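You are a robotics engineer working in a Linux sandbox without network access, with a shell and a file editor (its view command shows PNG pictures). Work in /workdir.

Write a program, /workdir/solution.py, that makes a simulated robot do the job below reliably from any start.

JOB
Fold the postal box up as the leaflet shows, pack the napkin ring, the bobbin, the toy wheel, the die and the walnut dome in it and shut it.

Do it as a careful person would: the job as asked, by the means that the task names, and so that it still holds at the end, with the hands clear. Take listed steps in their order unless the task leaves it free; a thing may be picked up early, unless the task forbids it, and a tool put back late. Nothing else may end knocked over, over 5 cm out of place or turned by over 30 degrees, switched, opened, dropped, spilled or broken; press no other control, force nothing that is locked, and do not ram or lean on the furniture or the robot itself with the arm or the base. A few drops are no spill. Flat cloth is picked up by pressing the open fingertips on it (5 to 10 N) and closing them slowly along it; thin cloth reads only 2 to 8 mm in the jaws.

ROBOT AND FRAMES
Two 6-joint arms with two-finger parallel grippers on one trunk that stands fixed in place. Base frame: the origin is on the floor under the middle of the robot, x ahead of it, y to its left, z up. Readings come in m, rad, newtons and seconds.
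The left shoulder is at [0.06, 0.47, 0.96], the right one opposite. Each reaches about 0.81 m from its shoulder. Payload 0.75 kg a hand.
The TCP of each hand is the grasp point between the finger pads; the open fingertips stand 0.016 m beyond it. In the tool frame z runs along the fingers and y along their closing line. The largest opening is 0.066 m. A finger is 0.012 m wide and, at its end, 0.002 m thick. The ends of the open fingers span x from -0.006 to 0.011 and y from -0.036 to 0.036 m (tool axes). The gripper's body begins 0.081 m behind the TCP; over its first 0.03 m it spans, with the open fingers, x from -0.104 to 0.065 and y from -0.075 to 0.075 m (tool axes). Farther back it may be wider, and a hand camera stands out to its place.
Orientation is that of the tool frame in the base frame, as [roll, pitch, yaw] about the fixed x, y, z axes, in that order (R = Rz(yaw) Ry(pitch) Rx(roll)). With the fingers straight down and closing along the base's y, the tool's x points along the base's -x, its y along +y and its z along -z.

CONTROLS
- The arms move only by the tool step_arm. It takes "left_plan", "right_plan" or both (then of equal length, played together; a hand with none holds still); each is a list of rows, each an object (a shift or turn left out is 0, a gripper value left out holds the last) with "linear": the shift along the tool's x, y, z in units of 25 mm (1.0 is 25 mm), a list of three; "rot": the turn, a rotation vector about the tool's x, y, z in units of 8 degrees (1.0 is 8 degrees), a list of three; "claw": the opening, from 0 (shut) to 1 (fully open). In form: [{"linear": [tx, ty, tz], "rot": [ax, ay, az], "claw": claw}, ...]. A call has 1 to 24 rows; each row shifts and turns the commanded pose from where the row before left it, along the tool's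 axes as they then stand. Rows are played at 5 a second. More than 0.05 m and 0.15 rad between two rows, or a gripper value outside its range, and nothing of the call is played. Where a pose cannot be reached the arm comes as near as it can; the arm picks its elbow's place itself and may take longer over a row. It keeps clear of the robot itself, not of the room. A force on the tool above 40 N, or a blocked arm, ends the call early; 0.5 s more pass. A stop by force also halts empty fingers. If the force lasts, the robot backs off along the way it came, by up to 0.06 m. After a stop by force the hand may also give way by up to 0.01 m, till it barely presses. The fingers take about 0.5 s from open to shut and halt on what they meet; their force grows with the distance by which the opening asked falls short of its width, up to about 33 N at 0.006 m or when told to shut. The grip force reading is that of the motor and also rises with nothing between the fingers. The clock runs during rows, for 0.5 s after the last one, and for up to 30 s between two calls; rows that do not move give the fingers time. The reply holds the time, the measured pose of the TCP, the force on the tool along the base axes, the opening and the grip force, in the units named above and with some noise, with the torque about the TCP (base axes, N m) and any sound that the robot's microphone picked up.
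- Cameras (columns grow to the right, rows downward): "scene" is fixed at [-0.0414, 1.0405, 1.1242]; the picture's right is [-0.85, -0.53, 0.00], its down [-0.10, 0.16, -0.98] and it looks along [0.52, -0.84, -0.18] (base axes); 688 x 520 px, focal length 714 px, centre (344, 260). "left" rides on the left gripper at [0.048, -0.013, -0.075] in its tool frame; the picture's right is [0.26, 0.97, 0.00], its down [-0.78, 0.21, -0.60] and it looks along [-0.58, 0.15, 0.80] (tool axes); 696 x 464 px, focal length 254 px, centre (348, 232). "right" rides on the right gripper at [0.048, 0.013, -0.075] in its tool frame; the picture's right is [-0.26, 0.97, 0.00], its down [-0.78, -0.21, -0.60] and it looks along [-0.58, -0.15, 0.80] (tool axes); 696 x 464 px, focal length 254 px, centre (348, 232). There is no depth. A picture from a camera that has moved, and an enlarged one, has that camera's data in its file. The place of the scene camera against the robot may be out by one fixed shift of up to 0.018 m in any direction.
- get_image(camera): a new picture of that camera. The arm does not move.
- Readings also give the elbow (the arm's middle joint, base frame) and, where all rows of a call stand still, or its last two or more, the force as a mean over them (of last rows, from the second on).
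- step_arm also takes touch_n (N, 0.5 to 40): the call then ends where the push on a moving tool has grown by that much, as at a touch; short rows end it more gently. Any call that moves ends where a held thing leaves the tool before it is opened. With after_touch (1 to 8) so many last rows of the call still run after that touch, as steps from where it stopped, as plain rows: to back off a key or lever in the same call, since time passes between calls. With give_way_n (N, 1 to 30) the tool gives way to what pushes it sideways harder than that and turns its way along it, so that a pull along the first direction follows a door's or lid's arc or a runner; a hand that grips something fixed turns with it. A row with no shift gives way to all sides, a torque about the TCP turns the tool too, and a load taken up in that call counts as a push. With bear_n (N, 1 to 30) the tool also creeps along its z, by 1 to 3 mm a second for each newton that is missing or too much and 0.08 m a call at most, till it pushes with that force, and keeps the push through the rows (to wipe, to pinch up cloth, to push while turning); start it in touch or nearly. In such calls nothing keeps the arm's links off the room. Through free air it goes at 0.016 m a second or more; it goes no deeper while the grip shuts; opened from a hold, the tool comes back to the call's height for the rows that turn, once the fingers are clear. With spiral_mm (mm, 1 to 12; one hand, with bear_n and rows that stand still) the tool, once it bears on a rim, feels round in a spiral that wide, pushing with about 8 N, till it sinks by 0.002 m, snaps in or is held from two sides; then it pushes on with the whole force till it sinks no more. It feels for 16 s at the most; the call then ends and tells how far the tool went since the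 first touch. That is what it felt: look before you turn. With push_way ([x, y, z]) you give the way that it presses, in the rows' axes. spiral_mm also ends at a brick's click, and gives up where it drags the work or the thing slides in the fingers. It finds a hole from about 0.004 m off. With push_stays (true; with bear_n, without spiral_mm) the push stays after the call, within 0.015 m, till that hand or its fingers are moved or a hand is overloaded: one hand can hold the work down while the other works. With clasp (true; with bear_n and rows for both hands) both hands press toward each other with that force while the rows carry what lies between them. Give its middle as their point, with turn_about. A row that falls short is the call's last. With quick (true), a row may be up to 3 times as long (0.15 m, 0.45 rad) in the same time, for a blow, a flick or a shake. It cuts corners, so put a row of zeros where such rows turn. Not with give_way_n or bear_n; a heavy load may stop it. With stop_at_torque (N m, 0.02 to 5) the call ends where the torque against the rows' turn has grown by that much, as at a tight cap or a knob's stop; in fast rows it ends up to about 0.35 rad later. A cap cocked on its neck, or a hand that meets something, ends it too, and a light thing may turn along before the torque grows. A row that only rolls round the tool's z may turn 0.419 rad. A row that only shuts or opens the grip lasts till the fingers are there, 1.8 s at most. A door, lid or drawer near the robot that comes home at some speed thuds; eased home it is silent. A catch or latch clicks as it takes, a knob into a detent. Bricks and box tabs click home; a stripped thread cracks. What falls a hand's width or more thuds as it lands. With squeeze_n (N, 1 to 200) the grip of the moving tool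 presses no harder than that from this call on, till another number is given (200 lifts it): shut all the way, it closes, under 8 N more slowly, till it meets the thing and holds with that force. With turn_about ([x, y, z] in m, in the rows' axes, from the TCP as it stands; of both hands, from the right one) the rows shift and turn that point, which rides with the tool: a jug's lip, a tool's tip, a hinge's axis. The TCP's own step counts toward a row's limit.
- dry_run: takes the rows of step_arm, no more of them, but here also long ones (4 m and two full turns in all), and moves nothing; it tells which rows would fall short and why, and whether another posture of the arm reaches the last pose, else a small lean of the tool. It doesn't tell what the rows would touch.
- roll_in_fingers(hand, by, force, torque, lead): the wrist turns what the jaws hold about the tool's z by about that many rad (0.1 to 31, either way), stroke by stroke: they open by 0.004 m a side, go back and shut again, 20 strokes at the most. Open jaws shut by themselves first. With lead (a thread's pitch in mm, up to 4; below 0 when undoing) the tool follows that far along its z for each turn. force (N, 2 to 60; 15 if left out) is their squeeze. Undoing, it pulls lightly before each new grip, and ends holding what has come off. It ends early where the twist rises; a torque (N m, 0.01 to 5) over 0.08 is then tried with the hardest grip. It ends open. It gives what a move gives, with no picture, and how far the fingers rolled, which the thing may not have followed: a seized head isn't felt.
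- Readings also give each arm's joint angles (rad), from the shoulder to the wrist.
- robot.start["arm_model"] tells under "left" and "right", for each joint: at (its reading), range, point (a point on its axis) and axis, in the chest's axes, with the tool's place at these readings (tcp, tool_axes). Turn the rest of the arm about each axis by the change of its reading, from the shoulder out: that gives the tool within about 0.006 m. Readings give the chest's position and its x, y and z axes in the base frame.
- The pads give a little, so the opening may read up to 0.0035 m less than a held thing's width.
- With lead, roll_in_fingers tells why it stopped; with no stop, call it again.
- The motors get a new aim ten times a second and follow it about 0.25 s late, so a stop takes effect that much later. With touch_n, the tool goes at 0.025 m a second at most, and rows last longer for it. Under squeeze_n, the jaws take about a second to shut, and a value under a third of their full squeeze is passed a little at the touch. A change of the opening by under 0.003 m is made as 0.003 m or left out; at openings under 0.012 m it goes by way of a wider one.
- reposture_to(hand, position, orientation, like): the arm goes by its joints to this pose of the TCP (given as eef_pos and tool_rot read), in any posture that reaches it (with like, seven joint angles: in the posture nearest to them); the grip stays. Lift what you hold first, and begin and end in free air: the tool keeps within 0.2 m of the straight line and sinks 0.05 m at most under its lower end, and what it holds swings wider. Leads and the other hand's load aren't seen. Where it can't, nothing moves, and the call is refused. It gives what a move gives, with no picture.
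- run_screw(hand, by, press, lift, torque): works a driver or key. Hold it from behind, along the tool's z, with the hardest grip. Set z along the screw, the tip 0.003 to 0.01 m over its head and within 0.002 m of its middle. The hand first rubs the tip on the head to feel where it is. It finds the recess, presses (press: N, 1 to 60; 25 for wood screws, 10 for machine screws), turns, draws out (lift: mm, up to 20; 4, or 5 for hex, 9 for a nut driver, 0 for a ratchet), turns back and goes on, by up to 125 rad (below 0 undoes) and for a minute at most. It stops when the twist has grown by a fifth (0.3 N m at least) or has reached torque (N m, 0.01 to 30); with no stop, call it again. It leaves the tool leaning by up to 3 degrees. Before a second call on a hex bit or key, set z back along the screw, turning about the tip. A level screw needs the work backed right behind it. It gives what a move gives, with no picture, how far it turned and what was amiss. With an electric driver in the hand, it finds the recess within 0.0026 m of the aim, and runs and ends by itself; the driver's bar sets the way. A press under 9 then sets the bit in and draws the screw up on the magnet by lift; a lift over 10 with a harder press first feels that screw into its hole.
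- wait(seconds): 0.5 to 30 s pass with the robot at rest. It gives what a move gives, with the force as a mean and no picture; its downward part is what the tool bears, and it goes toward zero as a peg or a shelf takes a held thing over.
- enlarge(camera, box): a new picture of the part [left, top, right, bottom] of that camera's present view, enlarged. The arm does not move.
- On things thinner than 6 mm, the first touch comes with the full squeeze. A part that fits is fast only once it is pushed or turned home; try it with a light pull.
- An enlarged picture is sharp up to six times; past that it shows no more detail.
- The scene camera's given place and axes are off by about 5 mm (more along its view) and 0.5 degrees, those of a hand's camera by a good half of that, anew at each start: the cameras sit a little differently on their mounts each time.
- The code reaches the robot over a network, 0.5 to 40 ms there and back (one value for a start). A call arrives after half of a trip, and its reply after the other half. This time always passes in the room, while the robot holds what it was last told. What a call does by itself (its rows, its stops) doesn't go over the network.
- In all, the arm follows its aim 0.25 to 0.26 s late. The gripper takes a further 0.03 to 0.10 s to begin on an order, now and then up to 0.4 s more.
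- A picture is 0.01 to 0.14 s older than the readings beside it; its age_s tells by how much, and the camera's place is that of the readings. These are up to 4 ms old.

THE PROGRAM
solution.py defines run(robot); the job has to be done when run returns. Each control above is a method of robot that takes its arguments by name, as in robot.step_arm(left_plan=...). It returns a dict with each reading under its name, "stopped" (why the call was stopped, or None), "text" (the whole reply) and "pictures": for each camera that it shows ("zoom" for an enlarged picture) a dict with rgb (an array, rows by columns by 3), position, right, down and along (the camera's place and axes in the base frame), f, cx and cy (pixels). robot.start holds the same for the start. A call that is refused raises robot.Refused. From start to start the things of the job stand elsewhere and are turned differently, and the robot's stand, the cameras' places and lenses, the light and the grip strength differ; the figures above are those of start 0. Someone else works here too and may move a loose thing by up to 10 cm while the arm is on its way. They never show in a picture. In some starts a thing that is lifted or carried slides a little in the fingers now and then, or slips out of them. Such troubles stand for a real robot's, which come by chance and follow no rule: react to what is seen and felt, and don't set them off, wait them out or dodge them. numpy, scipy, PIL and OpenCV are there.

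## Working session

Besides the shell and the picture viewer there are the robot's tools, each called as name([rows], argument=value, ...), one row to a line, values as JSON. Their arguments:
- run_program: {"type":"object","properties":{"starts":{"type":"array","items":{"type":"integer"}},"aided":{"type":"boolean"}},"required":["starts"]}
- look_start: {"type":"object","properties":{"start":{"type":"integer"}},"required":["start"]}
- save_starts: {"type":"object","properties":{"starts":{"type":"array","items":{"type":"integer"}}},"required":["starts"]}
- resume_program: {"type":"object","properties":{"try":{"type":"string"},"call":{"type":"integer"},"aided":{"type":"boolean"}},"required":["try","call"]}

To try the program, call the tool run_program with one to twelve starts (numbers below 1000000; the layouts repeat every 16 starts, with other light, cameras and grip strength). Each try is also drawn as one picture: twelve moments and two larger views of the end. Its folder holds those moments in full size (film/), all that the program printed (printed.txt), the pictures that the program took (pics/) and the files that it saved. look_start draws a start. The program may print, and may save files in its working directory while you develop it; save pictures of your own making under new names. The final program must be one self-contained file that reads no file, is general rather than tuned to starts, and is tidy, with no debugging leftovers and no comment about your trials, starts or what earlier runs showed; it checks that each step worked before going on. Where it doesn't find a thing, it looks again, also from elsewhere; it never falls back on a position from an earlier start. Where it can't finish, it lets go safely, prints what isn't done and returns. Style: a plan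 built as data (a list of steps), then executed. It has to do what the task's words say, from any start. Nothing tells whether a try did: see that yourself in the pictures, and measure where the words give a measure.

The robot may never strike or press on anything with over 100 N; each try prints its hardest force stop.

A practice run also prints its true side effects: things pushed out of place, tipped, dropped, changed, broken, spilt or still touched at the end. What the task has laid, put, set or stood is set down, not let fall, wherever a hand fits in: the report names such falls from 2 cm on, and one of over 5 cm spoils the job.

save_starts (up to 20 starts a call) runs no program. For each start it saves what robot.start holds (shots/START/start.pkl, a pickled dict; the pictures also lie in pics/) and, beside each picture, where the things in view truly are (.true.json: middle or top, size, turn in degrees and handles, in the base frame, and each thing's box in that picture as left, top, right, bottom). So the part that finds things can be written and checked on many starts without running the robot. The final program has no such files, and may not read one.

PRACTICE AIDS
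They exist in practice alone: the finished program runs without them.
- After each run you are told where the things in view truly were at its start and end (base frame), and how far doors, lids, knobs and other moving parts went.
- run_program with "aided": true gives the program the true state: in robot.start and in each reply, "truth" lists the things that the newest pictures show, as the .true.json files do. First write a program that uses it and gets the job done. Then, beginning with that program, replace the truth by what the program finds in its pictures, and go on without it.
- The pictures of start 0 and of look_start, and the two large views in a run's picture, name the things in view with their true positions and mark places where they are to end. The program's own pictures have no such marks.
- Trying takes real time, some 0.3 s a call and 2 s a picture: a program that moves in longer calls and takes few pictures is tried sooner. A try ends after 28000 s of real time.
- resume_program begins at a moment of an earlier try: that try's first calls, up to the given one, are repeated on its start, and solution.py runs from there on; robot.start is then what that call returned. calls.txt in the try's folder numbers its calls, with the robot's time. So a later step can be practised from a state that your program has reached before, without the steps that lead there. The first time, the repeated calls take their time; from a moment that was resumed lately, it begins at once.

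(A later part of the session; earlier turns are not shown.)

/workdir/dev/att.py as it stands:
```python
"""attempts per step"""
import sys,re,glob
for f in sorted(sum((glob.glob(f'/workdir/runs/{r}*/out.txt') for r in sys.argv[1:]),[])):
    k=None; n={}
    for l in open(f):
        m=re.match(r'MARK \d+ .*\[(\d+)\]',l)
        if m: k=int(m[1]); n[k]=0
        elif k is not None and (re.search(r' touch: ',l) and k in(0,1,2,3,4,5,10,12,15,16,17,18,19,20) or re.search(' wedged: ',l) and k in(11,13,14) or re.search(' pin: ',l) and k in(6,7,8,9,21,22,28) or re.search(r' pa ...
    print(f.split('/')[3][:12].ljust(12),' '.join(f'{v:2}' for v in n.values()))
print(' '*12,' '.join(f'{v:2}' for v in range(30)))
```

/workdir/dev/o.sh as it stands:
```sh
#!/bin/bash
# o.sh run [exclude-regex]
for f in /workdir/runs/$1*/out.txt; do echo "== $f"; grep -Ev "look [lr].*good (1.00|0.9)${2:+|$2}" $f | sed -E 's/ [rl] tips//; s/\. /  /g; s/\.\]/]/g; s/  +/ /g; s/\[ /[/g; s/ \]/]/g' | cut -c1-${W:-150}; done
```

run_program(starts=[29,31,34,35,37,38,39,40,46,48], aided=true)

```text
start 29: the program ran to its end; ended at 1852 s after 975 calls; force stops 0; side effects: none; picture: runs/115_start29/film.png
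truly, at the start (base frame, m): postal box middle [0.27, -0.239, 0.741], turned 124.0 degrees; napkin ring middle [0.471, -0.063, 0.754], turned -118.0 degrees; postal box inside top [0.269, -0.24, 0.743], turned 124.0 degrees; bobbin middle [0.488, 0.062, 0.756], turned -115.0 degrees; toy wheel middle [0.36, -0.028, 0.75], turned -165.0 degrees; die middle [0.533, -0.163, 0.755], turned -89.0 degrees; walnut dome middle [0.569, -0.092, 0.754], turned -126.0 degrees; postal box right front ear middle [0.306, -0.092, 0.741], turned to -0.0 degrees (shut 90.0, open 0.0); leaflet middle [0.42, -0.425, 0.873], turned -135.0 degrees; postal box front wall middle [0.361, -0.179, 0.741], turned to -0.0 degrees (shut 90.0, open 0.0); postal box wall top middle [0.381, -0.166, 0.741], turned to -0.0 degrees (shut 90.0, open 0.0); postal box left front ear middle [0.419, -0.264, 0.741], turned to -0.0 degrees (shut 90.0, open 0.0); postal box inner wall middle [0.402, -0.152, 0.742], turned to 0.0 degrees (shut 90.0, open 0.0); postal box left side middle [0.327, -0.325, 0.741], turned to 0.0 degrees (shut 90.0, open 0.0); postal box right side middle [0.213, -0.153, 0.741], turned to 0.0 degrees (shut 90.0, open 0.0); postal box back wall middle [0.18, -0.299, 0.741], turned to -0.0 degrees (shut 90.0, open 0.0)
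truly, at the end (base frame, m): postal box inside top [0.381, -0.097, 0.743], turned 154.0 degrees; leaflet middle [0.42, -0.425, 0.873], turned -135.0 degrees; brass corner pin middle [0.518, 0.378, 0.788], turned -135.0 degrees; brass corner pin middle [0.552, 0.412, 0.788], turned -135.0 degrees; brass corner pin middle [0.552, 0.344, 0.788], turned -135.0 degrees; brass corner pin middle [0.586, 0.378, 0.788], turned -135.0 degrees; drilled pin block middle [0.552, 0.378, 0.758], turned -135.0 degrees
truly, parts that move: postal box right front ear turns from 90 (shut) to 0 (open) degrees: -0 at the start, -32.4 to 170.8 on the way, 89.5 at the end; postal box front wall turns from 90 (shut) to 0 (open) degrees: -0 at the start, -4.8 to 90.9 on the way, 89.3 at the end; postal box wall top turns from 90 (shut) to 0 (open) degrees: -0 at the start, -0.3 to 86.7 on the way, 85.1 at the end; postal box left front ear turns from 90 (shut) to 0 (open) degrees: -0 at the start, -41.2 to 171.1 on the way, 89.5 at the end; postal box inner wall turns from 90 (shut) to 0 (open) degrees: 0 at the start, 0 to 123.9 on the way, 93.9 at the end; postal box left side turns from 90 (shut) to 0 (open) degrees: 0 at the start, 0 to 152.1 on the way, 88.9 at the end; postal box right side turns from 90 (shut) to 0 (open) degrees: 0 at the start, 0 to 149.8 on the way, 89.6 at the end; postal box back wall turns from 90 (shut) to 0 (open) degrees: -0 at the start, -2.2 to 90.6 on the way, 87.2 at the end

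start 31: the program ran to its end; ended at 1963 s after 1037 calls; force stops 2, the hardest at 42 N; side effects: none; picture: runs/115_start31/film.png
truly, at the start (base frame, m): postal box middle [0.308, -0.209, 0.741], turned 140.0 degrees; napkin ring middle [0.46, 0.038, 0.754], turned -167.0 degrees; postal box inside top [0.307, -0.211, 0.743], turned 140.0 degrees; bobbin middle [0.519, 0.08, 0.756], turned -146.0 degrees; toy wheel middle [0.514, -0.096, 0.75], turned -135.0 degrees; die middle [0.545, 0.003, 0.755], turned -97.0 degrees; walnut dome middle [0.591, -0.114, 0.754], turned -120.0 degrees; leaflet middle [0.424, -0.413, 0.873], turned -133.0 degrees; postal box left side middle [0.388, -0.276, 0.741], turned to 0.0 degrees (shut 90.0, open 0.0); postal box left front ear middle [0.458, -0.191, 0.741], turned to -0.0 degrees (shut 90.0, open 0.0); postal box left back ear middle [0.319, -0.358, 0.741], turned to 0.0 degrees (shut 90.0, open 0.0); postal box front wall middle [0.378, -0.126, 0.741], turned to -0.0 degrees (shut 90.0, open 0.0); postal box wall top middle [0.394, -0.107, 0.741], turned to 0.0 degrees (shut 90.0, open 0.0); postal box back wall middle [0.239, -0.293, 0.741], turned to -0.0 degrees (shut 90.0, open 0.0); postal box inner wall middle [0.409, -0.088, 0.741], turned to 0.0 degrees (shut 90.0, open 0.0); postal box right side middle [0.229, -0.143, 0.741], turned to 0.0 degrees (shut 90.0, open 0.0)
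truly, at the end (base frame, m): postal box inside top [0.417, 0.01, 0.743], turned 145.0 degrees; leaflet middle [0.425, -0.414, 0.873], turned -133.0 degrees; brass corner pin middle [0.552, 0.344, 0.788], turned -135.0 degrees; brass corner pin middle [0.586, 0.378, 0.788], turned -135.0 degrees
truly, parts that move: postal box left side turns from 90 (shut) to 0 (open) degrees: 0 at the start, 0 to 149.1 on the way, 89.6 at the end; postal box left front ear turns from 90 (shut) to 0 (open) degrees: -0 at the start, -29.8 to 172 on the way, 89.5 at the end; postal box left back ear turns from 90 (shut) to 0 (open) degrees: 0 at the start, -30.2 to 172 on the way, 89.9 at the end; postal box front wall turns from 90 (shut) to 0 (open) degrees: -0 at the start, -0.7 to 91 on the way, 89.4 at the end; postal box wall top turns from 90 (shut) to 0 (open) degrees: 0 at the start, -0.4 to 84 on the way, 81.5 at the end; postal box back wall turns from 90 (shut) to 0 (open) degrees: -0 at the start, -2.2 to 90.6 on the way, 87.4 at the end; postal box inner wall turns from 90 (shut) to 0 (open) degrees: 0 at the start, -0.1 to 154.5 on the way, 97.5 at the end; postal box right side turns from 90 (shut) to 0 (open) degrees: 0 at the start, 0 to 149.4 on the way, 89.6 at the end

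start 34: the program ran to its end; ended at 1760 s after 917 calls; force stops 1, the hardest at 40 N; side effects: none; picture: runs/115_start34/film.png
truly, at the start (base frame, m): postal box middle [0.293, -0.206, 0.741], turned 138.0 degrees; napkin ring middle [0.449, 0.036, 0.754], turned -128.0 degrees; postal box inside top [0.292, -0.207, 0.743], turned 138.0 degrees; bobbin middle [0.49, 0.09, 0.756], turned -117.0 degrees; toy wheel middle [0.46, -0.045, 0.75], turned -143.0 degrees; die middle [0.545, -0.037, 0.755], turned -132.0 degrees; walnut dome middle [0.59, -0.097, 0.754], turned -157.0 degrees; leaflet middle [0.411, -0.426, 0.873], turned -135.0 degrees; postal box left side middle [0.369, -0.275, 0.741], turned to 0.0 degrees (shut 90.0, open 0.0); postal box left front ear middle [0.444, -0.194, 0.741], turned to -0.0 degrees (shut 90.0, open 0.0); postal box front wall middle [0.366, -0.126, 0.741], turned to -0.0 degrees (shut 90.0, open 0.0); postal box left back ear middle [0.296, -0.355, 0.741], turned to 0.0 degrees (shut 90.0, open 0.0); postal box wall top middle [0.383, -0.108, 0.741], turned to 0.0 degrees (shut 90.0, open 0.0); postal box inner wall middle [0.399, -0.089, 0.741], turned to 0.0 degrees (shut 90.0, open 0.0); postal box back wall middle [0.22, -0.286, 0.741], turned to -0.0 degrees (shut 90.0, open 0.0); postal box right front ear middle [0.292, -0.055, 0.741], turned to -0.0 degrees (shut 90.0, open 0.0)
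truly, at the end (base frame, m): postal box inside top [0.476, 0.032, 0.743], turned 138.0 degrees; leaflet middle [0.411, -0.426, 0.873], turned -135.0 degrees; brass corner pin middle [0.552, 0.344, 0.788], turned -135.0 degrees; brass corner pin middle [0.586, 0.378, 0.788], turned -135.0 degrees; drilled pin block middle [0.552, 0.378, 0.758], turned -135.0 degrees
truly, parts that move: postal box left side turns from 90 (shut) to 0 (open) degrees: 0 at the start, 0 to 153.3 on the way, 88.8 at the end; postal box left front ear turns from 90 (shut) to 0 (open) degrees: -0 at the start, -44.5 to 172 on the way, 89.5 at the end; postal box front wall turns from 90 (shut) to 0 (open) degrees: -0 at the start, -1 to 90.8 on the way, 89.3 at the end; postal box left back ear turns from 90 (shut) to 0 (open) degrees: 0 at the start, -45 to 172 on the way, 89.8 at the end; postal box wall top turns from 90 (shut) to 0 (open) degrees: 0 at the start, -0.4 to 86.1 on the way, 84 at the end; postal box inner wall turns from 90 (shut) to 0 (open) degrees: 0 at the start, 0 to 124.8 on the way, 95 at the end; postal box back wall turns from 90 (shut) to 0 (open) degrees: -0 at the start, -2.5 to 90.6 on the way, 87.4 at the end; postal box right front ear turns from 90 (shut) to 0 (open) degrees: -0 at the start, -33.8 to 172 on the way, 89.5 at the end

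start 35: the program ran to its end; ended at 1748 s after 920 calls; force stops 0; side effects: none; picture: runs/115_start35/film.png
truly, at the start (base frame, m): postal box middle [0.255, -0.203, 0.741], turned 140.0 degrees; napkin ring middle [0.468, 0.045, 0.754], turned -119.0 degrees; postal box inside top [0.254, -0.204, 0.743], turned 140.0 degrees; bobbin middle [0.523, 0.001, 0.756], turned -124.0 degrees; toy wheel middle [0.474, -0.061, 0.75], turned -117.0 degrees; die middle [0.605, -0.07, 0.755], turned -96.0 degrees; walnut dome middle [0.562, -0.12, 0.754], turned -128.0 degrees; postal box inner wall middle [0.356, -0.082, 0.741], turned to 0.0 degrees (shut 90.0, open 0.0); leaflet middle [0.421, -0.424, 0.873], turned -136.0 degrees; postal box right front ear middle [0.247, -0.052, 0.741], turned to -0.0 degrees (shut 90.0, open 0.0); postal box wall top middle [0.34, -0.101, 0.741], turned to 0.0 degrees (shut 90.0, open 0.0); postal box front wall middle [0.324, -0.12, 0.741], turned to -0.0 degrees (shut 90.0, open 0.0); postal box left side middle [0.334, -0.269, 0.741], turned to 0.0 degrees (shut 90.0, open 0.0); postal box left front ear middle [0.405, -0.184, 0.741], turned to -0.0 degrees (shut 90.0, open 0.0); postal box left back ear middle [0.265, -0.352, 0.741], turned to 0.0 degrees (shut 90.0, open 0.0); postal box back wall middle [0.185, -0.286, 0.741], turned to -0.0 degrees (shut 90.0, open 0.0)
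truly, at the end (base frame, m): postal box middle [0.437, -0.003, 0.741], turned 144.0 degrees; postal box inside top [0.436, -0.004, 0.743], turned 144.0 degrees; leaflet middle [0.421, -0.424, 0.873], turned -136.0 degrees; brass corner pin middle [0.518, 0.378, 0.788], turned -135.0 degrees; brass corner pin middle [0.552, 0.412, 0.788], turned -135.0 degrees; brass corner pin middle [0.552, 0.344, 0.788], turned -135.0 degrees; brass corner pin middle [0.586, 0.378, 0.788], turned -135.0 degrees; drilled pin block middle [0.552, 0.378, 0.758], turned -135.0 degrees
truly, parts that move: postal box inner wall turns from 90 (shut) to 0 (open) degrees: 0 at the start, 0 to 137.2 on the way, 98.5 at the end; postal box right front ear turns from 90 (shut) to 0 (open) degrees: -0 at the start, -36.8 to 169.4 on the way, 89.5 at the end; postal box wall top turns from 90 (shut) to 0 (open) degrees: 0 at the start, -0.4 to 82.5 on the way, 80.4 at the end; postal box front wall turns from 90 (shut) to 0 (open) degrees: -0 at the start, -2.1 to 91 on the way, 89.4 at the end; postal box left side turns from 90 (shut) to 0 (open) degrees: 0 at the start, 0 to 150.9 on the way, 88.6 at the end; postal box left front ear turns from 90 (shut) to 0 (open) degrees: -0 at the start, -34.4 to 172 on the way, 89.5 at the end; postal box left back ear turns from 90 (shut) to 0 (open) degrees: 0 at the start, -34.9 to 166.3 on the way, 89.6 at the end; postal box back wall turns from 90 (shut) to 0 (open) degrees: -0 at the start, -1.9 to 90.6 on the way, 87.3 at the end

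start 37: the program ran to its end; ended at 1840 s after 969 calls; force stops 0; side effects: none; picture: runs/115_start37/film.png
truly, at the start (base frame, m): postal box middle [0.314, -0.273, 0.741], turned 130.0 degrees; napkin ring middle [0.455, 0.01, 0.754], turned -165.0 degrees; postal box inside top [0.312, -0.274, 0.743], turned 130.0 degrees; bobbin middle [0.572, -0.046, 0.756], turned -160.0 degrees; toy wheel middle [0.501, -0.078, 0.75], turned -154.0 degrees; die middle [0.609, -0.084, 0.755], turned -137.0 degrees; walnut dome middle [0.552, -0.155, 0.754], turned -124.0 degrees; leaflet middle [0.445, -0.469, 0.873], turned -135.0 degrees; postal box front wall middle [0.397, -0.203, 0.741], turned to -0.0 degrees (shut 90.0, open 0.0); postal box left side middle [0.38, -0.352, 0.741], turned to 0.0 degrees (shut 90.0, open 0.0); postal box wall top middle [0.416, -0.187, 0.741], turned to 0.0 degrees (shut 90.0, open 0.0); postal box left front ear middle [0.464, -0.281, 0.741], turned to -0.0 degrees (shut 90.0, open 0.0); postal box inner wall middle [0.435, -0.172, 0.741], turned to 0.0 degrees (shut 90.0, open 0.0); postal box right side middle [0.248, -0.193, 0.741], turned to 0.0 degrees (shut 90.0, open 0.0); postal box right front ear middle [0.332, -0.123, 0.741], turned to -0.0 degrees (shut 90.0, open 0.0); postal box back wall middle [0.23, -0.342, 0.741], turned to -0.0 degrees (shut 90.0, open 0.0)
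truly, at the end (base frame, m): postal box middle [0.454, -0.047, 0.741], turned 143.0 degrees; postal box inside top [0.453, -0.048, 0.743], turned 143.0 degrees; leaflet middle [0.445, -0.469, 0.873], turned -135.0 degrees
truly, parts that move: postal box front wall turns from 90 (shut) to 0 (open) degrees: -0 at the start, -0.8 to 90.8 on the way, 89.4 at the end; postal box left side turns from 90 (shut) to 0 (open) degrees: 0 at the start, 0 to 152.8 on the way, 88.6 at the end; postal box wall top turns from 90 (shut) to 0 (open) degrees: 0 at the start, -0.3 to 80.3 on the way, 79.2 at the end; postal box left front ear turns from 90 (shut) to 0 (open) degrees: -0 at the start, -42.1 to 172 on the way, 89.5 at the end; postal box inner wall turns from 90 (shut) to 0 (open) degrees: 0 at the start, -0.3 to 154.5 on the way, 99.7 at the end; postal box right side turns from 90 (shut) to 0 (open) degrees: 0 at the start, 0 to 149.2 on the way, 89.6 at the end; postal box right front ear turns from 90 (shut) to 0 (open) degrees: -0 at the start, -29.5 to 172 on the way, 89.5 at the end; postal box back wall turns from 90 (shut) to 0 (open) degrees: -0 at the start, -1.8 to 90.6 on the way, 87.3 at the end

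start 38: the program ran to its end; ended at 1807 s after 951 calls; force stops 0; side effects: none; picture: runs/115_start38/film.png
truly, at the start (base frame, m): postal box middle [0.271, -0.194, 0.741], turned 127.0 degrees; napkin ring middle [0.447, -0.059, 0.754], turned -137.0 degrees; postal box inside top [0.27, -0.195, 0.743], turned 127.0 degrees; bobbin middle [0.453, 0.067, 0.756], turned -118.0 degrees; toy wheel middle [0.491, -0.11, 0.75], turned -134.0 degrees; die middle [0.597, -0.049, 0.755], turned -134.0 degrees; walnut dome middle [0.56, -0.086, 0.754], turned -141.0 degrees; leaflet middle [0.42, -0.425, 0.873], turned -135.0 degrees; postal box left side middle [0.332, -0.277, 0.741], turned to 0.0 degrees (shut 90.0, open 0.0); postal box left back ear middle [0.246, -0.34, 0.741], turned to 0.0 degrees (shut 90.0, open 0.0); postal box left front ear middle [0.421, -0.211, 0.741], turned to -0.0 degrees (shut 90.0, open 0.0); postal box back wall middle [0.184, -0.258, 0.741], turned to -0.0 degrees (shut 90.0, open 0.0); postal box front wall middle [0.358, -0.129, 0.741], turned to -0.0 degrees (shut 90.0, open 0.0); postal box wall top middle [0.378, -0.114, 0.741], turned to -0.0 degrees (shut 90.0, open 0.0); postal box left lid wing middle [0.155, -0.396, 0.741], turned to 0.0 degrees (shut 90.0, open 0.0); postal box inner wall middle [0.398, -0.1, 0.741], turned to 0.0 degrees (shut 90.0, open 0.0)
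truly, at the end (base frame, m): postal box inside top [0.422, -0.015, 0.743], turned 159.0 degrees; leaflet middle [0.42, -0.425, 0.873], turned -135.0 degrees
truly, parts that move: postal box left side turns from 90 (shut) to 0 (open) degrees: 0 at the start, 0 to 149.5 on the way, 89.3 at the end; postal box left back ear turns from 90 (shut) to 0 (open) degrees: 0 at the start, -31.5 to 172 on the way, 89.4 at the end; postal box left front ear turns from 90 (shut) to 0 (open) degrees: -0 at the start, -31 to 171.2 on the way, 89.5 at the end; postal box back wall turns from 90 (shut) to 0 (open) degrees: -0 at the start, -4.7 to 90.6 on the way, 87.3 at the end; postal box front wall turns from 90 (shut) to 0 (open) degrees: -0 at the start, -2.7 to 90.7 on the way, 89.4 at the end; postal box wall top turns from 90 (shut) to 0 (open) degrees: -0 at the start, -0.3 to 84.3 on the way, 81.8 at the end; postal box left lid wing turns from 90 (shut) to 0 (open) degrees: 0 at the start, 0 to 172 on the way, 94.3 at the end; postal box inner wall turns from 90 (shut) to 0 (open) degrees: 0 at the start, -1.5 to 151.2 on the way, 97.2 at the end

start 39: the program ran to its end; ended at 1846 s after 968 calls; force stops 0; side effects: none; picture: runs/115_start39/film.png
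truly, at the start (base frame, m): postal box middle [0.28, -0.165, 0.741], turned 139.0 degrees; napkin ring middle [0.421, 0.006, 0.754], turned -135.0 degrees; postal box inside top [0.279, -0.166, 0.743], turned 139.0 degrees; bobbin middle [0.448, 0.064, 0.756], turned -142.0 degrees; toy wheel middle [0.487, -0.059, 0.75], turned -165.0 degrees; die middle [0.577, 0.027, 0.755], turned -85.0 degrees; walnut dome middle [0.567, -0.173, 0.754], turned -126.0 degrees; leaflet middle [0.421, -0.421, 0.873], turned -134.0 degrees; postal box left side middle [0.358, -0.232, 0.741], turned to 0.0 degrees (shut 90.0, open 0.0); postal box left back ear middle [0.288, -0.314, 0.741], turned to 0.0 degrees (shut 90.0, open 0.0); postal box left front ear middle [0.43, -0.149, 0.741], turned to -0.0 degrees (shut 90.0, open 0.0); postal box back wall middle [0.209, -0.247, 0.741], turned to -0.0 degrees (shut 90.0, open 0.0); postal box front wall middle [0.35, -0.083, 0.741], turned to -0.0 degrees (shut 90.0, open 0.0); postal box wall top middle [0.367, -0.064, 0.741], turned to 0.0 degrees (shut 90.0, open 0.0); postal box right front ear middle [0.274, -0.014, 0.741], turned to -0.0 degrees (shut 90.0, open 0.0); postal box left lid wing middle [0.211, -0.388, 0.741], turned to 0.0 degrees (shut 90.0, open 0.0)
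truly, at the end (base frame, m): postal box inside top [0.406, -0.056, 0.743], turned 152.0 degrees; leaflet middle [0.421, -0.421, 0.873], turned -134.0 degrees; brass corner pin middle [0.552, 0.344, 0.788], turned -135.0 degrees; brass corner pin middle [0.586, 0.378, 0.788], turned -135.0 degrees
truly, parts that move: postal box left side turns from 90 (shut) to 0 (open) degrees: 0 at the start, 0 to 152.7 on the way, 88.6 at the end; postal box left back ear turns from 90 (shut) to 0 (open) degrees: 0 at the start, -41.1 to 170.7 on the way, 90.1 at the end; postal box left front ear turns from 90 (shut) to 0 (open) degrees: -0 at the start, -40.7 to 171.1 on the way, 89.5 at the end; postal box back wall turns from 90 (shut) to 0 (open) degrees: -0 at the start, -1.4 to 90.6 on the way, 87.2 at the end; postal box front wall turns from 90 (shut) to 0 (open) degrees: -0 at the start, -4.5 to 90.7 on the way, 89.4 at the end; postal box wall top turns from 90 (shut) to 0 (open) degrees: 0 at the start, -0.4 to 81.5 on the way, 79.3 at the end; postal box right front ear turns from 90 (shut) to 0 (open) degrees: -0 at the start, -34.8 to 170.9 on the way, 89.5 at the end; postal box left lid wing turns from 90 (shut) to 0 (open) degrees: 0 at the start, 0 to 172 on the way, 95.6 at the end

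start 40: the program ran to its end; ended at 1955 s after 1025 calls; force stops 2, the hardest at 40 N; side effects: none; picture: runs/115_start40/film.png
truly, at the start (base frame, m): postal box middle [0.265, -0.175, 0.741], turned 138.0 degrees; napkin ring middle [0.471, -0.032, 0.754], turned -155.0 degrees; postal box inside top [0.264, -0.176, 0.743], turned 138.0 degrees; bobbin middle [0.555, 0.063, 0.756], turned -162.0 degrees; toy wheel middle [0.509, -0.136, 0.75], turned -169.0 degrees; die middle [0.579, -0.002, 0.755], turned -113.0 degrees; walnut dome middle [0.568, -0.097, 0.754], turned -155.0 degrees; postal box right front ear middle [0.261, -0.024, 0.741], turned to -0.0 degrees (shut 90.0, open 0.0); postal box inner wall middle [0.369, -0.057, 0.741], turned to 0.0 degrees (shut 90.0, open 0.0); postal box wall top middle [0.353, -0.076, 0.741], turned to 0.0 degrees (shut 90.0, open 0.0); postal box front wall middle [0.337, -0.094, 0.741], turned to -0.0 degrees (shut 90.0, open 0.0); leaflet middle [0.44, -0.408, 0.873], turned -136.0 degrees; postal box right side middle [0.188, -0.107, 0.741], turned to 0.0 degrees (shut 90.0, open 0.0); postal box left side middle [0.342, -0.244, 0.741], turned to 0.0 degrees (shut 90.0, open 0.0); postal box left front ear middle [0.415, -0.161, 0.741], turned to -0.0 degrees (shut 90.0, open 0.0); postal box left back ear middle [0.27, -0.324, 0.741], turned to 0.0 degrees (shut 90.0, open 0.0)
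truly, at the end (base frame, m): postal box middle [0.427, -0.011, 0.741], turned 145.0 degrees; napkin ring middle [0.426, -0.059, 0.757], turned 112.0 degrees; postal box inside top [0.426, -0.013, 0.743], turned 145.0 degrees; bobbin middle [0.424, -0.009, 0.759], turned 167.0 degrees; toy wheel middle [0.374, -0.015, 0.753], turned 175.0 degrees; die middle [0.472, -0.004, 0.758], turned 136.0 degrees; walnut dome middle [0.418, 0.035, 0.757], turned -94.0 degrees; leaflet middle [0.44, -0.408, 0.873], turned -136.0 degrees; postal box lid flap middle [0.254, -0.259, 0.757], turned to 55.3 degrees (shut 90.0, open 0.0); postal box left lid wing middle [0.368, -0.231, 0.759], turned to 89.6 degrees (shut 90.0, open 0.0)
truly, parts that move: postal box right front ear turns from 90 (shut) to 0 (open) degrees: -0 at the start, -29.1 to 168.5 on the way, 89.5 at the end; postal box inner wall turns from 90 (shut) to 0 (open) degrees: 0 at the start, -0.4 to 154.5 on the way, 100 at the end; postal box wall top turns from 90 (shut) to 0 (open) degrees: 0 at the start, -0.3 to 81 on the way, 78.8 at the end; postal box front wall turns from 90 (shut) to 0 (open) degrees: -0 at the start, -1.6 to 91.3 on the way, 89.4 at the end; postal box right side turns from 90 (shut) to 0 (open) degrees: 0 at the start, 0 to 149 on the way, 88.5 at the end; postal box left side turns from 90 (shut) to 0 (open) degrees: 0 at the start, 0 to 148.5 on the way, 88.5 at the end; postal box left front ear turns from 90 (shut) to 0 (open) degrees: -0 at the start, -27.8 to 170.6 on the way, 89.5 at the end; postal box left back ear turns from 90 (shut) to 0 (open) degrees: 0 at the start, -28 to 171.4 on the way, 87.7 at the end

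start 46: the program ran to its end; ended at 1880 s after 974 calls; force stops 1, the hardest at 40 N; side effects: none; picture: runs/115_start46/film.png
truly, at the start (base frame, m): postal box middle [0.531, -0.196, 0.741], turned -175.0 degrees; napkin ring middle [0.456, 0.033, 0.754], turned -90.0 degrees; postal box inside top [0.531, -0.197, 0.743], turned -175.0 degrees; bobbin middle [0.549, 0.169, 0.756], turned -86.0 degrees; toy wheel middle [0.604, 0.059, 0.75], turned -82.0 degrees; die middle [0.572, 0.23, 0.755], turned -72.0 degrees; walnut dome middle [0.642, 0.137, 0.754], turned -84.0 degrees; postal box right front ear middle [0.418, -0.095, 0.741], turned to -0.0 degrees (shut 90.0, open 0.0); brass corner pin middle [0.299, 0.433, 0.788], turned -90.0 degrees; brass corner pin middle [0.347, 0.433, 0.788], turned -90.0 degrees; postal box right side middle [0.428, -0.205, 0.741], turned to 0.0 degrees (shut 90.0, open 0.0); brass corner pin middle [0.299, 0.481, 0.788], turned -90.0 degrees; brass corner pin middle [0.347, 0.481, 0.788], turned -90.0 degrees; postal box wall top middle [0.519, -0.063, 0.741], turned to 0.0 degrees (shut 90.0, open 0.0); postal box inner wall middle [0.517, -0.039, 0.741], turned to 0.0 degrees (shut 90.0, open 0.0); postal box front wall middle [0.521, -0.088, 0.741], turned to -0.0 degrees (shut 90.0, open 0.0)
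truly, at the end (base frame, m): postal box inside top [0.479, -0.01, 0.743], turned -180.0 degrees; brass corner pin middle [0.299, 0.481, 0.788], turned -90.0 degrees; brass corner pin middle [0.299, 0.433, 0.788], turned -90.0 degrees; brass corner pin middle [0.347, 0.481, 0.788], turned -90.0 degrees; brass corner pin middle [0.347, 0.433, 0.788], turned -90.0 degrees; drilled pin block middle [0.323, 0.457, 0.758], turned -90.0 degrees; cross divider middle [0.28, 0.602, 0.771], turned -90.0 degrees; cross divider middle [0.328, 0.602, 0.771], turned -90.0 degrees; cross divider middle [0.376, 0.602, 0.771], turned -90.0 degrees; small slotted board middle [0.328, 0.603, 0.749], turned -90.0 degrees; walnut bay lid middle [0.46, 0.468, 0.756], turned -90.0 degrees; pine bay lid middle [0.46, 0.608, 0.756], turned -90.0 degrees; pine bay lid middle [0.546, 0.468, 0.756], turned -90.0 degrees
truly, parts that move: postal box right front ear turns from 90 (shut) to 0 (open) degrees: -0 at the start, -39.1 to 172 on the way, 89.5 at the end; postal box right side turns from 90 (shut) to 0 (open) degrees: 0 at the start, 0 to 151.9 on the way, 89.6 at the end; postal box wall top turns from 90 (shut) to 0 (open) degrees: 0 at the start, -0.4 to 79.8 on the way, 79.2 at the end; postal box inner wall turns from 90 (shut) to 0 (open) degrees: 0 at the start, -0.8 to 123.3 on the way, 99.7 at the end; postal box front wall turns from 90 (shut) to 0 (open) degrees: -0 at the start, -3.4 to 90.8 on the way, 89.4 at the end; postal box right back ear turns from 90 (shut) to 0 (open) degrees: 0 at the start, -39.5 to 172 on the way, 89.6 at the end; postal box back wall turns from 90 (shut) to 0 (open) degrees: -0 at the start, -0.6 to 90.6 on the way, 87.3 at the end; postal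 box left side turns from 90 (shut) to 0 (open) degrees: 0 at the start, 0 to 150.9 on the way, 88.5 at the end

start 48: the program ran to its end; ended at 1905 s after 997 calls; force stops 3, the hardest at 40 N; side effects: none; picture: runs/115_start48/film.png
truly, at the start (base frame, m): postal box middle [0.539, -0.195, 0.741], turned 179.0 degrees; napkin ring middle [0.47, 0.077, 0.754], turned -84.0 degrees; postal box inside top [0.539, -0.196, 0.743], turned 179.0 degrees; bobbin middle [0.589, 0.221, 0.756], turned -76.0 degrees; toy wheel middle [0.591, 0.071, 0.75], turned -118.0 degrees; die middle [0.695, 0.192, 0.755], turned -42.0 degrees; walnut dome middle [0.663, 0.124, 0.754], turned -111.0 degrees; postal box right front ear middle [0.438, -0.083, 0.741], turned to -0.0 degrees (shut 90.0, open 0.0); postal box right side middle [0.436, -0.193, 0.741], turned to 0.0 degrees (shut 90.0, open 0.0); postal box front wall middle [0.541, -0.086, 0.741], turned to -0.0 degrees (shut 90.0, open 0.0); postal box wall top middle [0.541, -0.061, 0.741], turned to 0.0 degrees (shut 90.0, open 0.0); postal box right back ear middle [0.434, -0.3, 0.741], turned to 0.0 degrees (shut 90.0, open 0.0); postal box inner wall middle [0.541, -0.037, 0.741], turned to 0.0 degrees (shut 90.0, open 0.0); postal box back wall middle [0.537, -0.303, 0.741], turned to -0.0 degrees (shut 90.0, open 0.0); brass corner pin middle [0.347, 0.433, 0.788], turned -90.0 degrees; brass corner pin middle [0.299, 0.433, 0.788], turned -90.0 degrees
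truly, at the end (base frame, m): postal box inside top [0.466, 0.016, 0.743], turned 180.0 degrees; brass corner pin middle [0.299, 0.481, 0.788], turned -90.0 degrees; brass corner pin middle [0.299, 0.433, 0.788], turned -90.0 degrees; brass corner pin middle [0.347, 0.481, 0.788], turned -90.0 degrees; brass corner pin middle [0.347, 0.433, 0.788], turned -90.0 degrees; drilled pin block middle [0.323, 0.457, 0.758], turned -90.0 degrees; cross divider middle [0.28, 0.602, 0.771], turned -90.0 degrees; cross divider middle [0.328, 0.602, 0.771], turned -90.0 degrees; cross divider middle [0.376, 0.602, 0.771], turned -90.0 degrees; small slotted board middle [0.328, 0.603, 0.749], turned -90.0 degrees; walnut bay lid middle [0.46, 0.468, 0.756], turned -90.0 degrees; pine bay lid middle [0.46, 0.608, 0.756], turned -90.0 degrees; pine bay lid middle [0.546, 0.468, 0.756], turned -90.0 degrees
truly, parts that move: postal box right front ear turns from 90 (shut) to 0 (open) degrees: -0 at the start, -33.7 to 171.1 on the way, 89.5 at the end; postal box right side turns from 90 (shut) to 0 (open) degrees: 0 at the start, 0 to 150 on the way, 89.6 at the end; postal box front wall turns from 90 (shut) to 0 (open) degrees: -0 at the start, -3.6 to 90.7 on the way, 89.4 at the end; postal box wall top turns from 90 (shut) to 0 (open) degrees: 0 at the start, -0.3 to 83.4 on the way, 83.3 at the end; postal box right back ear turns from 90 (shut) to 0 (open) degrees: 0 at the start, -34.2 to 172 on the way, 89.4 at the end; postal box inner wall turns from 90 (shut) to 0 (open) degrees: 0 at the start, -0.9 to 121.5 on the way, 96.8 at the end; postal box back wall turns from 90 (shut) to 0 (open) degrees: -0 at the start, -1.2 to 90.6 on the way, 87.2 at the end; postal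 box left side turns from 90 (shut) to 0 (open) degrees: 0 at the start, 0 to 152.7 on the way, 88.8 at the end
```

```bash
cd /workdir; for d in runs/115_*; do echo "== $d"; grep "Trying\|STOP\|BUG\|Giving\|The box is\|CLIP" $d/out.txt | cut -c1-220; done; python dev/att.py 115
```

```text
== runs/115_start29
   STOP 562 stopped in row 3 (left hand): the held thing left the tool; the commanded pose is now the measured one
== runs/115_start31
Trying to fold the right side to 24 degrees: the toy wheel was not where it had been seen.
   STOP 682 stopped in row 1 (right hand): the force on the tool passed its limit at 40 N (the readings are from after the stop); th
Trying to fold the left lid wing to 50 degrees: a move of the right arm was stopped in row 1 (right hand): the force on the tool passed its limit at 40 N (the readings are from after the stop); the commanded pose is now 
   STOP 730 stopped in row 12 (right hand): the force on the tool passed its limit at 42 N (the readings are from after the stop); t
Trying to fold the left lid wing to 50 degrees: a move of the right arm was stopped in row 12 (right hand): the force on the tool passed its limit at 42 N (the readings are from after the stop); the commanded pose is now
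   STOP 731 stopped in row 2 (right hand): the held thing left the tool; the commanded pose is now the measured one
== runs/115_start34
   STOP 495 stopped in row 2 (left hand): the held thing left the tool; the commanded pose is now the measured one
   STOP 498 stopped in row 2 (left hand): the held thing left the tool; the commanded pose is now the measured one
   STOP 504 stopped in row 4 (left hand): the held thing left the tool; the commanded pose is now the measured one
   STOP 660 stopped in row 10 (right hand): the force on the tool passed its limit at 40 N (the readings are from after the stop); t
Trying to fold the left lid wing to 50 degrees: a move of the right arm was stopped in row 10 (right hand): the force on the tool passed its limit at 40 N (the readings are from after the stop); the commanded pose is now
   STOP 661 stopped in row 2 (right hand): the held thing left the tool; the commanded pose is now the measured one
== runs/115_start35
   STOP 176 stopped in row 5 (right hand): the held thing left the tool; the commanded pose is now the measured one
   STOP 502 stopped in row 2 (left hand): the held thing left the tool; the commanded pose is now the measured one
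   STOP 507 stopped in row 3 (left hand): the held thing left the tool; the commanded pose is now the measured one
Trying to pack the napkin ring: the napkin ring was not where it had been seen.
== runs/115_start37
   STOP 146 stopped in row 2 (right hand): the held thing left the tool; the commanded pose is now the measured one
Trying to bend the front wall to 13 degrees: the box is not pinned.
== runs/115_start38
   STOP 168 stopped in row 1 (right hand): the held thing left the tool; the commanded pose is now the measured one
   STOP 240 stopped in row 2 (right hand): the held thing left the tool; the commanded pose is now the measured one
   STOP 554 stopped in row 2 (left hand): the held thing left the tool; the commanded pose is now the measured one
== runs/115_start39
Trying to fold the right side to 24 degrees: the toy wheel has moved.
   STOP 108 stopped in row 4 (right hand): the held thing left the tool; the commanded pose is now the measured one
   STOP 173 stopped in row 4 (right hand): the held thing left the tool; the commanded pose is now the measured one
   STOP 540 stopped in row 3 (left hand): the held thing left the tool; the commanded pose is now the measured one
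Trying to pack the bobbin: the bobbin does not show in the box.
== runs/115_start40
   STOP 135 stopped in row 3 (right hand): the force on the tool passed its limit at 40 N (the readings are from after the stop); th
Trying to fold the left side to 24 degrees: a move of the right arm was stopped in row 3 (right hand): the force on the tool passed its limit at 40 N (the readings are from after the stop); the commanded pose is now the 
   STOP 540 stopped in row 3 (left hand): the held thing left the tool; the commanded pose is now the measured one
   STOP 674 stopped in row 1 (right hand): the force on the tool passed its limit at 40 N (the readings are from after the stop); th
Trying to fold the left lid wing to 50 degrees: a move of the right arm was stopped in row 1 (right hand): the force on the tool passed its limit at 40 N (the readings are from after the stop); the commanded pose is now 
Trying to pack the napkin ring: the box can't be made out.
== runs/115_start46
   STOP 117 stopped in row 3 (right hand): the force on the tool passed its limit at 40 N (the readings are from after the stop); th
Trying to fold the left side to 24 degrees: a move of the right arm was stopped in row 3 (right hand): the force on the tool passed its limit at 40 N (the readings are from after the stop); the commanded pose is now the 
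== runs/115_start48
   STOP 35 stopped in row 1 (right hand): the force on the tool passed its limit at 40 N (the readings are from after the stop); th
Trying to fold the right side to 24 degrees: a move of the right arm was stopped in row 1 (right hand): the force on the tool passed its limit at 40 N (the readings are from after the stop); the commanded pose is now the
   STOP 605 stopped in row 2 (right hand): the force on the tool passed its limit at 40 N (the readings are from after the stop); th
   STOP 613 stopped in row 2 (left hand): the held thing left the tool; the commanded pose is now the measured one
   STOP 670 stopped in row 5 (right hand): the force on the tool passed its limit at 40 N (the readings are from after the stop); th
Trying to fold the right lid wing to 50 degrees: a move of the right arm was stopped in row 5 (right hand): the force on the tool passed its limit at 40 N (the readings are from after the stop); the commanded pose is now
115_start29   2  1  1  1  1  1  1  1  1  1  2  1  1  1  1  2  1  2  0  1  1  1  1  1  1  1  1  1  1  0  0
115_start31   2  1  1  2  1  1  1  1  1  1  2  1  2  2  1  3  0  3  1  1  1  1  1  1  1  1  1  1  1  0  0
115_start34   1  1  1  1  1  1  1  1  1  1  2  1  1  1  1  2  1  2  1  1  1  1  1  1  1  1  1  1  1  0  0
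115_start35   1  1  1  1  1  1  1  1  1  1  2  1  1  1  1  2  1  2  0  1  1  1  1  1  1  1  1  1  1  0  0
115_start37   1  1  1  2  1  1  1  1  1  1  2  1  2  1  1  3  0  2  0  1  1  1  1  1  1  1  1  1  1  0  0
115_start38   2  1  1  1  1  1  1  1  1  1  2  1  2  1  1  2  0  2  0  1  1  1  1  1  1  1  1  1  1  0  0
115_start39   1  1  1  1  1  1  1  1  1  1  2  1  2  2  1  2  0  2  0  1  1  1  1  1  1  1  1  1  1  0  0
115_start40   1  1  1  2  1  1  1  1  1  1  1  1  2  2  1  3  0  3  1  1  1  1  1  1  1  1  1  1  1  0  0
115_start46   1  1  1  3  1  1  1  1  1  1  1  1  1  1  1  2  0  2  1  1  1  1  1  1  1  1  1  1  1  0  0
115_start48   3  0  1  2  1  1  1  1  1  1  2  1  1  1  1  2  0  2  1  1  1  1  1  1  1  1  1  1  1  0  0
              0  1  2  3  4  5  6  7  8  9 10 11 12 13 14 15 16 17 18 19 20 21 22 23 24 25 26 27 28 29
```

View /workdir/runs/115_start40/film.png

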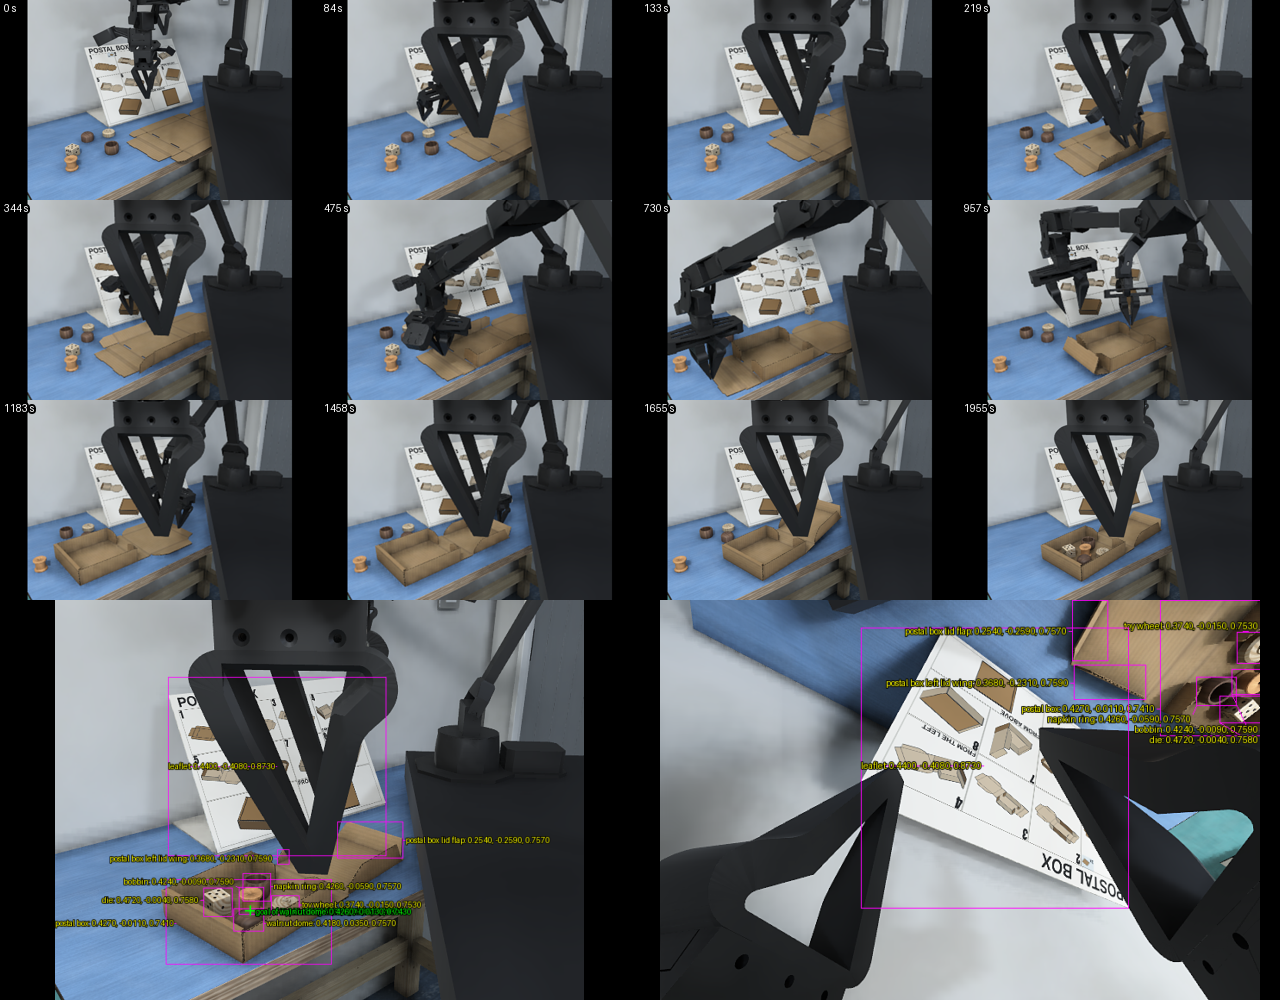

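```bash
cd /workdir && tail -n 5 runs/115_start40/out.txt | cut -c1-250; grep -n "MARK" runs/115_start40/out.txt | tail -14 | cut -c1-150; cat dev/st.sh
```

```text
  doubt 7.5  1020 look l n 381 good 0.90 dx [-4.2  3.8 -0.2] err [ 4.6 -0.4] 0.1 {'back wall': (0, 0), 'lid': (0, 0)}
   T 1023 {lid flap: 55}
  doubt 9.6  1023 look l n 254 good 0.91 dx [ 0.6 -0.9 -0.5] err [ 3.8 -0.2] 0.1 {'back wall': (0, 0), 'lid': (1, 0)}
MARK 1023 1948s 1288s  [29] press the lid home
MARK 1023 1948s 1288s  [30] end
350:MARK 664 1250s 919s  [17] fold the left lid wing to 50 degrees
388:MARK 729 1370s 984s  [18] fold the left lid wing to 88 degrees
399:MARK 747 1402s 1001s  [19] fold the lid flap to 25 degrees
413:MARK 770 1446s 1025s  [20] fold the lid flap to 50 degrees
425:MARK 792 1491s 1048s  [21] lift the lid
435:MARK 816 1534s 1073s  [22] raise the back wall
449:MARK 850 1613s 1115s  [23] pack the napkin ring
476:MARK 901 1711s 1169s  [24] pack the bobbin
485:MARK 917 1746s 1186s  [25] pack the toy wheel
494:MARK 933 1779s 1203s  [26] pack the die
503:MARK 950 1815s 1221s  [27] pack the walnut dome
512:MARK 966 1845s 1235s  [28] shut the lid
536:MARK 1023 1948s 1288s  [29] press the lid home
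537:MARK 1023 1948s 1288s  [30] end
#!/bin/bash
# st.sh run k0 k1 [exclude] : the log of these steps
W=${W:-190} /workdir/dev/o.sh $1 "${4:-look . n .* good 0.[89]. dx[^{]*$|drag|down:}" | awk -v a="[$2]" -v b="[$3]" '/^MARK/ && index($0,a){p=1} /^MARK/ && index($0,b){print; p=0} p'
```

```bash
cd /workdir && for d in runs/115_*; do echo "== $d"; tail -n 4 $d/out.txt | cut -c1-330; done
```

```text
== runs/115_start29
   T 973 {right side: 90, lid: 95, back wall: 87, left back ear: 89, lid flap: 84, box: (0.382, -0.095, 64.0, 0), bobbin: (0.381, -0.099, 0.759, 0), toy wheel: (0.335, -0.117, 0.753, 0), die: (0.428, -0.084, 0.758, 0), walnut dome: (0.367, -0.057, 0.757, 0)}
  doubt 8.3  973 look l n 222 good 0.99 dx [-3.   4.8  0.4] err [8.7 1.1] 1.2 {'back wall': (88, 87), 'lid': (90, 95)}
MARK 973 1844s 1240s  [29] press the lid home
MARK 973 1844s 1240s  [30] end
== runs/115_start31
   T 1035 {right lid wing: 94, right side: 90, lid: 95, back wall: 87, inner wall: 98, box: (0.418, 0.012, 55.0, 0), bobbin: (0.409, 0.009, 0.759, 0), die: (0.46, 0.019, 0.758, 0), walnut dome: (0.406, 0.056, 0.757, 0)}
  doubt 8.8  1035 look l n 240 good 1.00 dx [-1.5  1.7  0.4] err [2.2 0.3] 0.3 {'back wall': (87, 87), 'lid': (93, 95)}
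MARK 1035 1957s 1312s  [29] press the lid home
MARK 1035 1957s 1312s  [30] end
== runs/115_start34
   T 916 {right side: 90, lid: 94, back wall: 87, box: (0.477, 0.033, 48.0, 0), napkin ring: (0.472, -0.016, 0.757, 0), bobbin: (0.474, 0.034, 0.759, 0), toy wheel: (0.426, 0.029, 0.753, 0), die: (0.522, 0.037, 0.758, 0), walnut dome: (0.473, 0.081, 0.757, 0)}
  doubt 7.1  916 look l n 258 good 1.00 dx [-1.7  0.9 -0.4] err [ 8.5 -7.4] -0.3 {'back wall': (88, 87), 'lid': (91, 94)}
MARK 916 1756s 1250s  [29] press the lid home
MARK 916 1756s 1250s  [30] end
== runs/115_start35
   T 918 {right lid wing: 91, right side: 90, back wall: 87, lid: 95, box: (0.437, -0.003, 54.0, 0), napkin ring: (0.44, -0.056, 0.757, 0), bobbin: (0.435, -0.002, 0.759, 0), toy wheel: (0.388, -0.015, 0.753, 0), die: (0.477, 0.004, 0.758, 0), walnut dome: (0.427, 0.042, 0.757, 0)}
  doubt 7.5  918 look l n 158 good 1.00 dx [-1.7  0.6  0.5] err [ 4.  -6.1] 0.4 {'back wall': (86, 87), 'lid': (93, 95)}
MARK 918 1742s 1213s  [29] press the lid home
MARK 918 1742s 1213s  [30] end
== runs/115_start37
   T 967 {right lid wing: 95, right side: 90, back wall: 87, lid: 95, box: (0.454, -0.047, 53.0, 0), napkin ring: (0.46, -0.092, 0.757, 0), bobbin: (0.45, -0.049, 0.759, 0), toy wheel: (0.405, -0.055, 0.753, 0), die: (0.499, -0.039, 0.758, 0), walnut dome: (0.445, -0.003, 0.757, 0)}
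  doubt 8.1  967 look l n 214 good 1.00 dx [-4.7  4.1  0.4] err [5.6 0.6] 1.1 {'back wall': (87, 87), 'lid': (93, 95)}
MARK 967 1831s 1259s  [29] press the lid home
MARK 967 1831s 1259s  [30] end
== runs/115_start38
   T 949 {right side: 90, right lid wing: 101, right back ear: 89, lid: 95, back wall: 87, lid flap: 85, box: (0.422, -0.013, 69.0, 0), die: (0.461, 0.0, 0.758, 0)}
  doubt 10.2  949 look l n 201 good 0.99 dx [1.  1.3 0.6] err [-1.1 -4. ] -0.0 {'back wall': (90, 87), 'lid': (90, 95)}
MARK 949 1798s 1238s  [29] press the lid home
MARK 949 1798s 1238s  [30] end
== runs/115_start39
   T 966 {right lid wing: 97, right side: 90, lid: 94, back wall: 87, inner wall: 100, bobbin: (0.405, -0.055, 0.759, 0), die: (0.45, -0.042, 0.758, 0), walnut dome: (0.392, -0.01, 0.757, 0)}
  doubt 8.6  966 look l n 212 good 1.00 dx [-1.   2.9  0.4] err [1.9 1.1] 0.5 {'back wall': (87, 87), 'lid': (93, 94)}
MARK 966 1840s 1271s  [29] press the lid home
MARK 966 1840s 1271s  [30] end
== runs/115_start40
   T 1023 {lid flap: 55}
  doubt 9.6  1023 look l n 254 good 0.91 dx [ 0.6 -0.9 -0.5] err [ 3.8 -0.2] 0.1 {'back wall': (0, 0), 'lid': (1, 0)}
MARK 1023 1948s 1288s  [29] press the lid home
MARK 1023 1948s 1288s  [30] end
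== runs/115_start46
   T 972 {right side: 90, lid: 95, back wall: 87, lid flap: 85, box: (0.478, -0.009, 90.0, 0), bobbin: (0.478, -0.008, 0.759, 0), die: (0.512, 0.025, 0.758, 0), walnut dome: (0.444, 0.023, 0.757, 0)}
  doubt 7.6  972 look l n 244 good 1.00 dx [-5.6  1.7  0.2] err [3.3 4.1] 0.8 {'back wall': (86, 87), 'lid': (93, 95)}
MARK 972 1872s 1337s  [29] press the lid home
MARK 972 1872s 1337s  [30] end
== runs/115_start48
 991 home: l tips [42.3 0.5 38.8] [39.1 0.5 38.8] lag [-0.7 -0.4 3.7] F [-0. -0. 8.] w 3.2/4.0 sq 0
   T 995 {wall top: 83, lid flap: 83, napkin ring: (0.5, -0.019, 0.757, 0), walnut dome: (0.437, 0.047, 0.757, 0)}
  doubt 7.2  995 look l n 216 good 0.81 dx [ 1.  -6.  -0.4] err [-8.6 -1.5] -0.1 {'back wall': (87, 87), 'lid': (92, 95)}
MARK 995 1896s 1366s  [30] end
```

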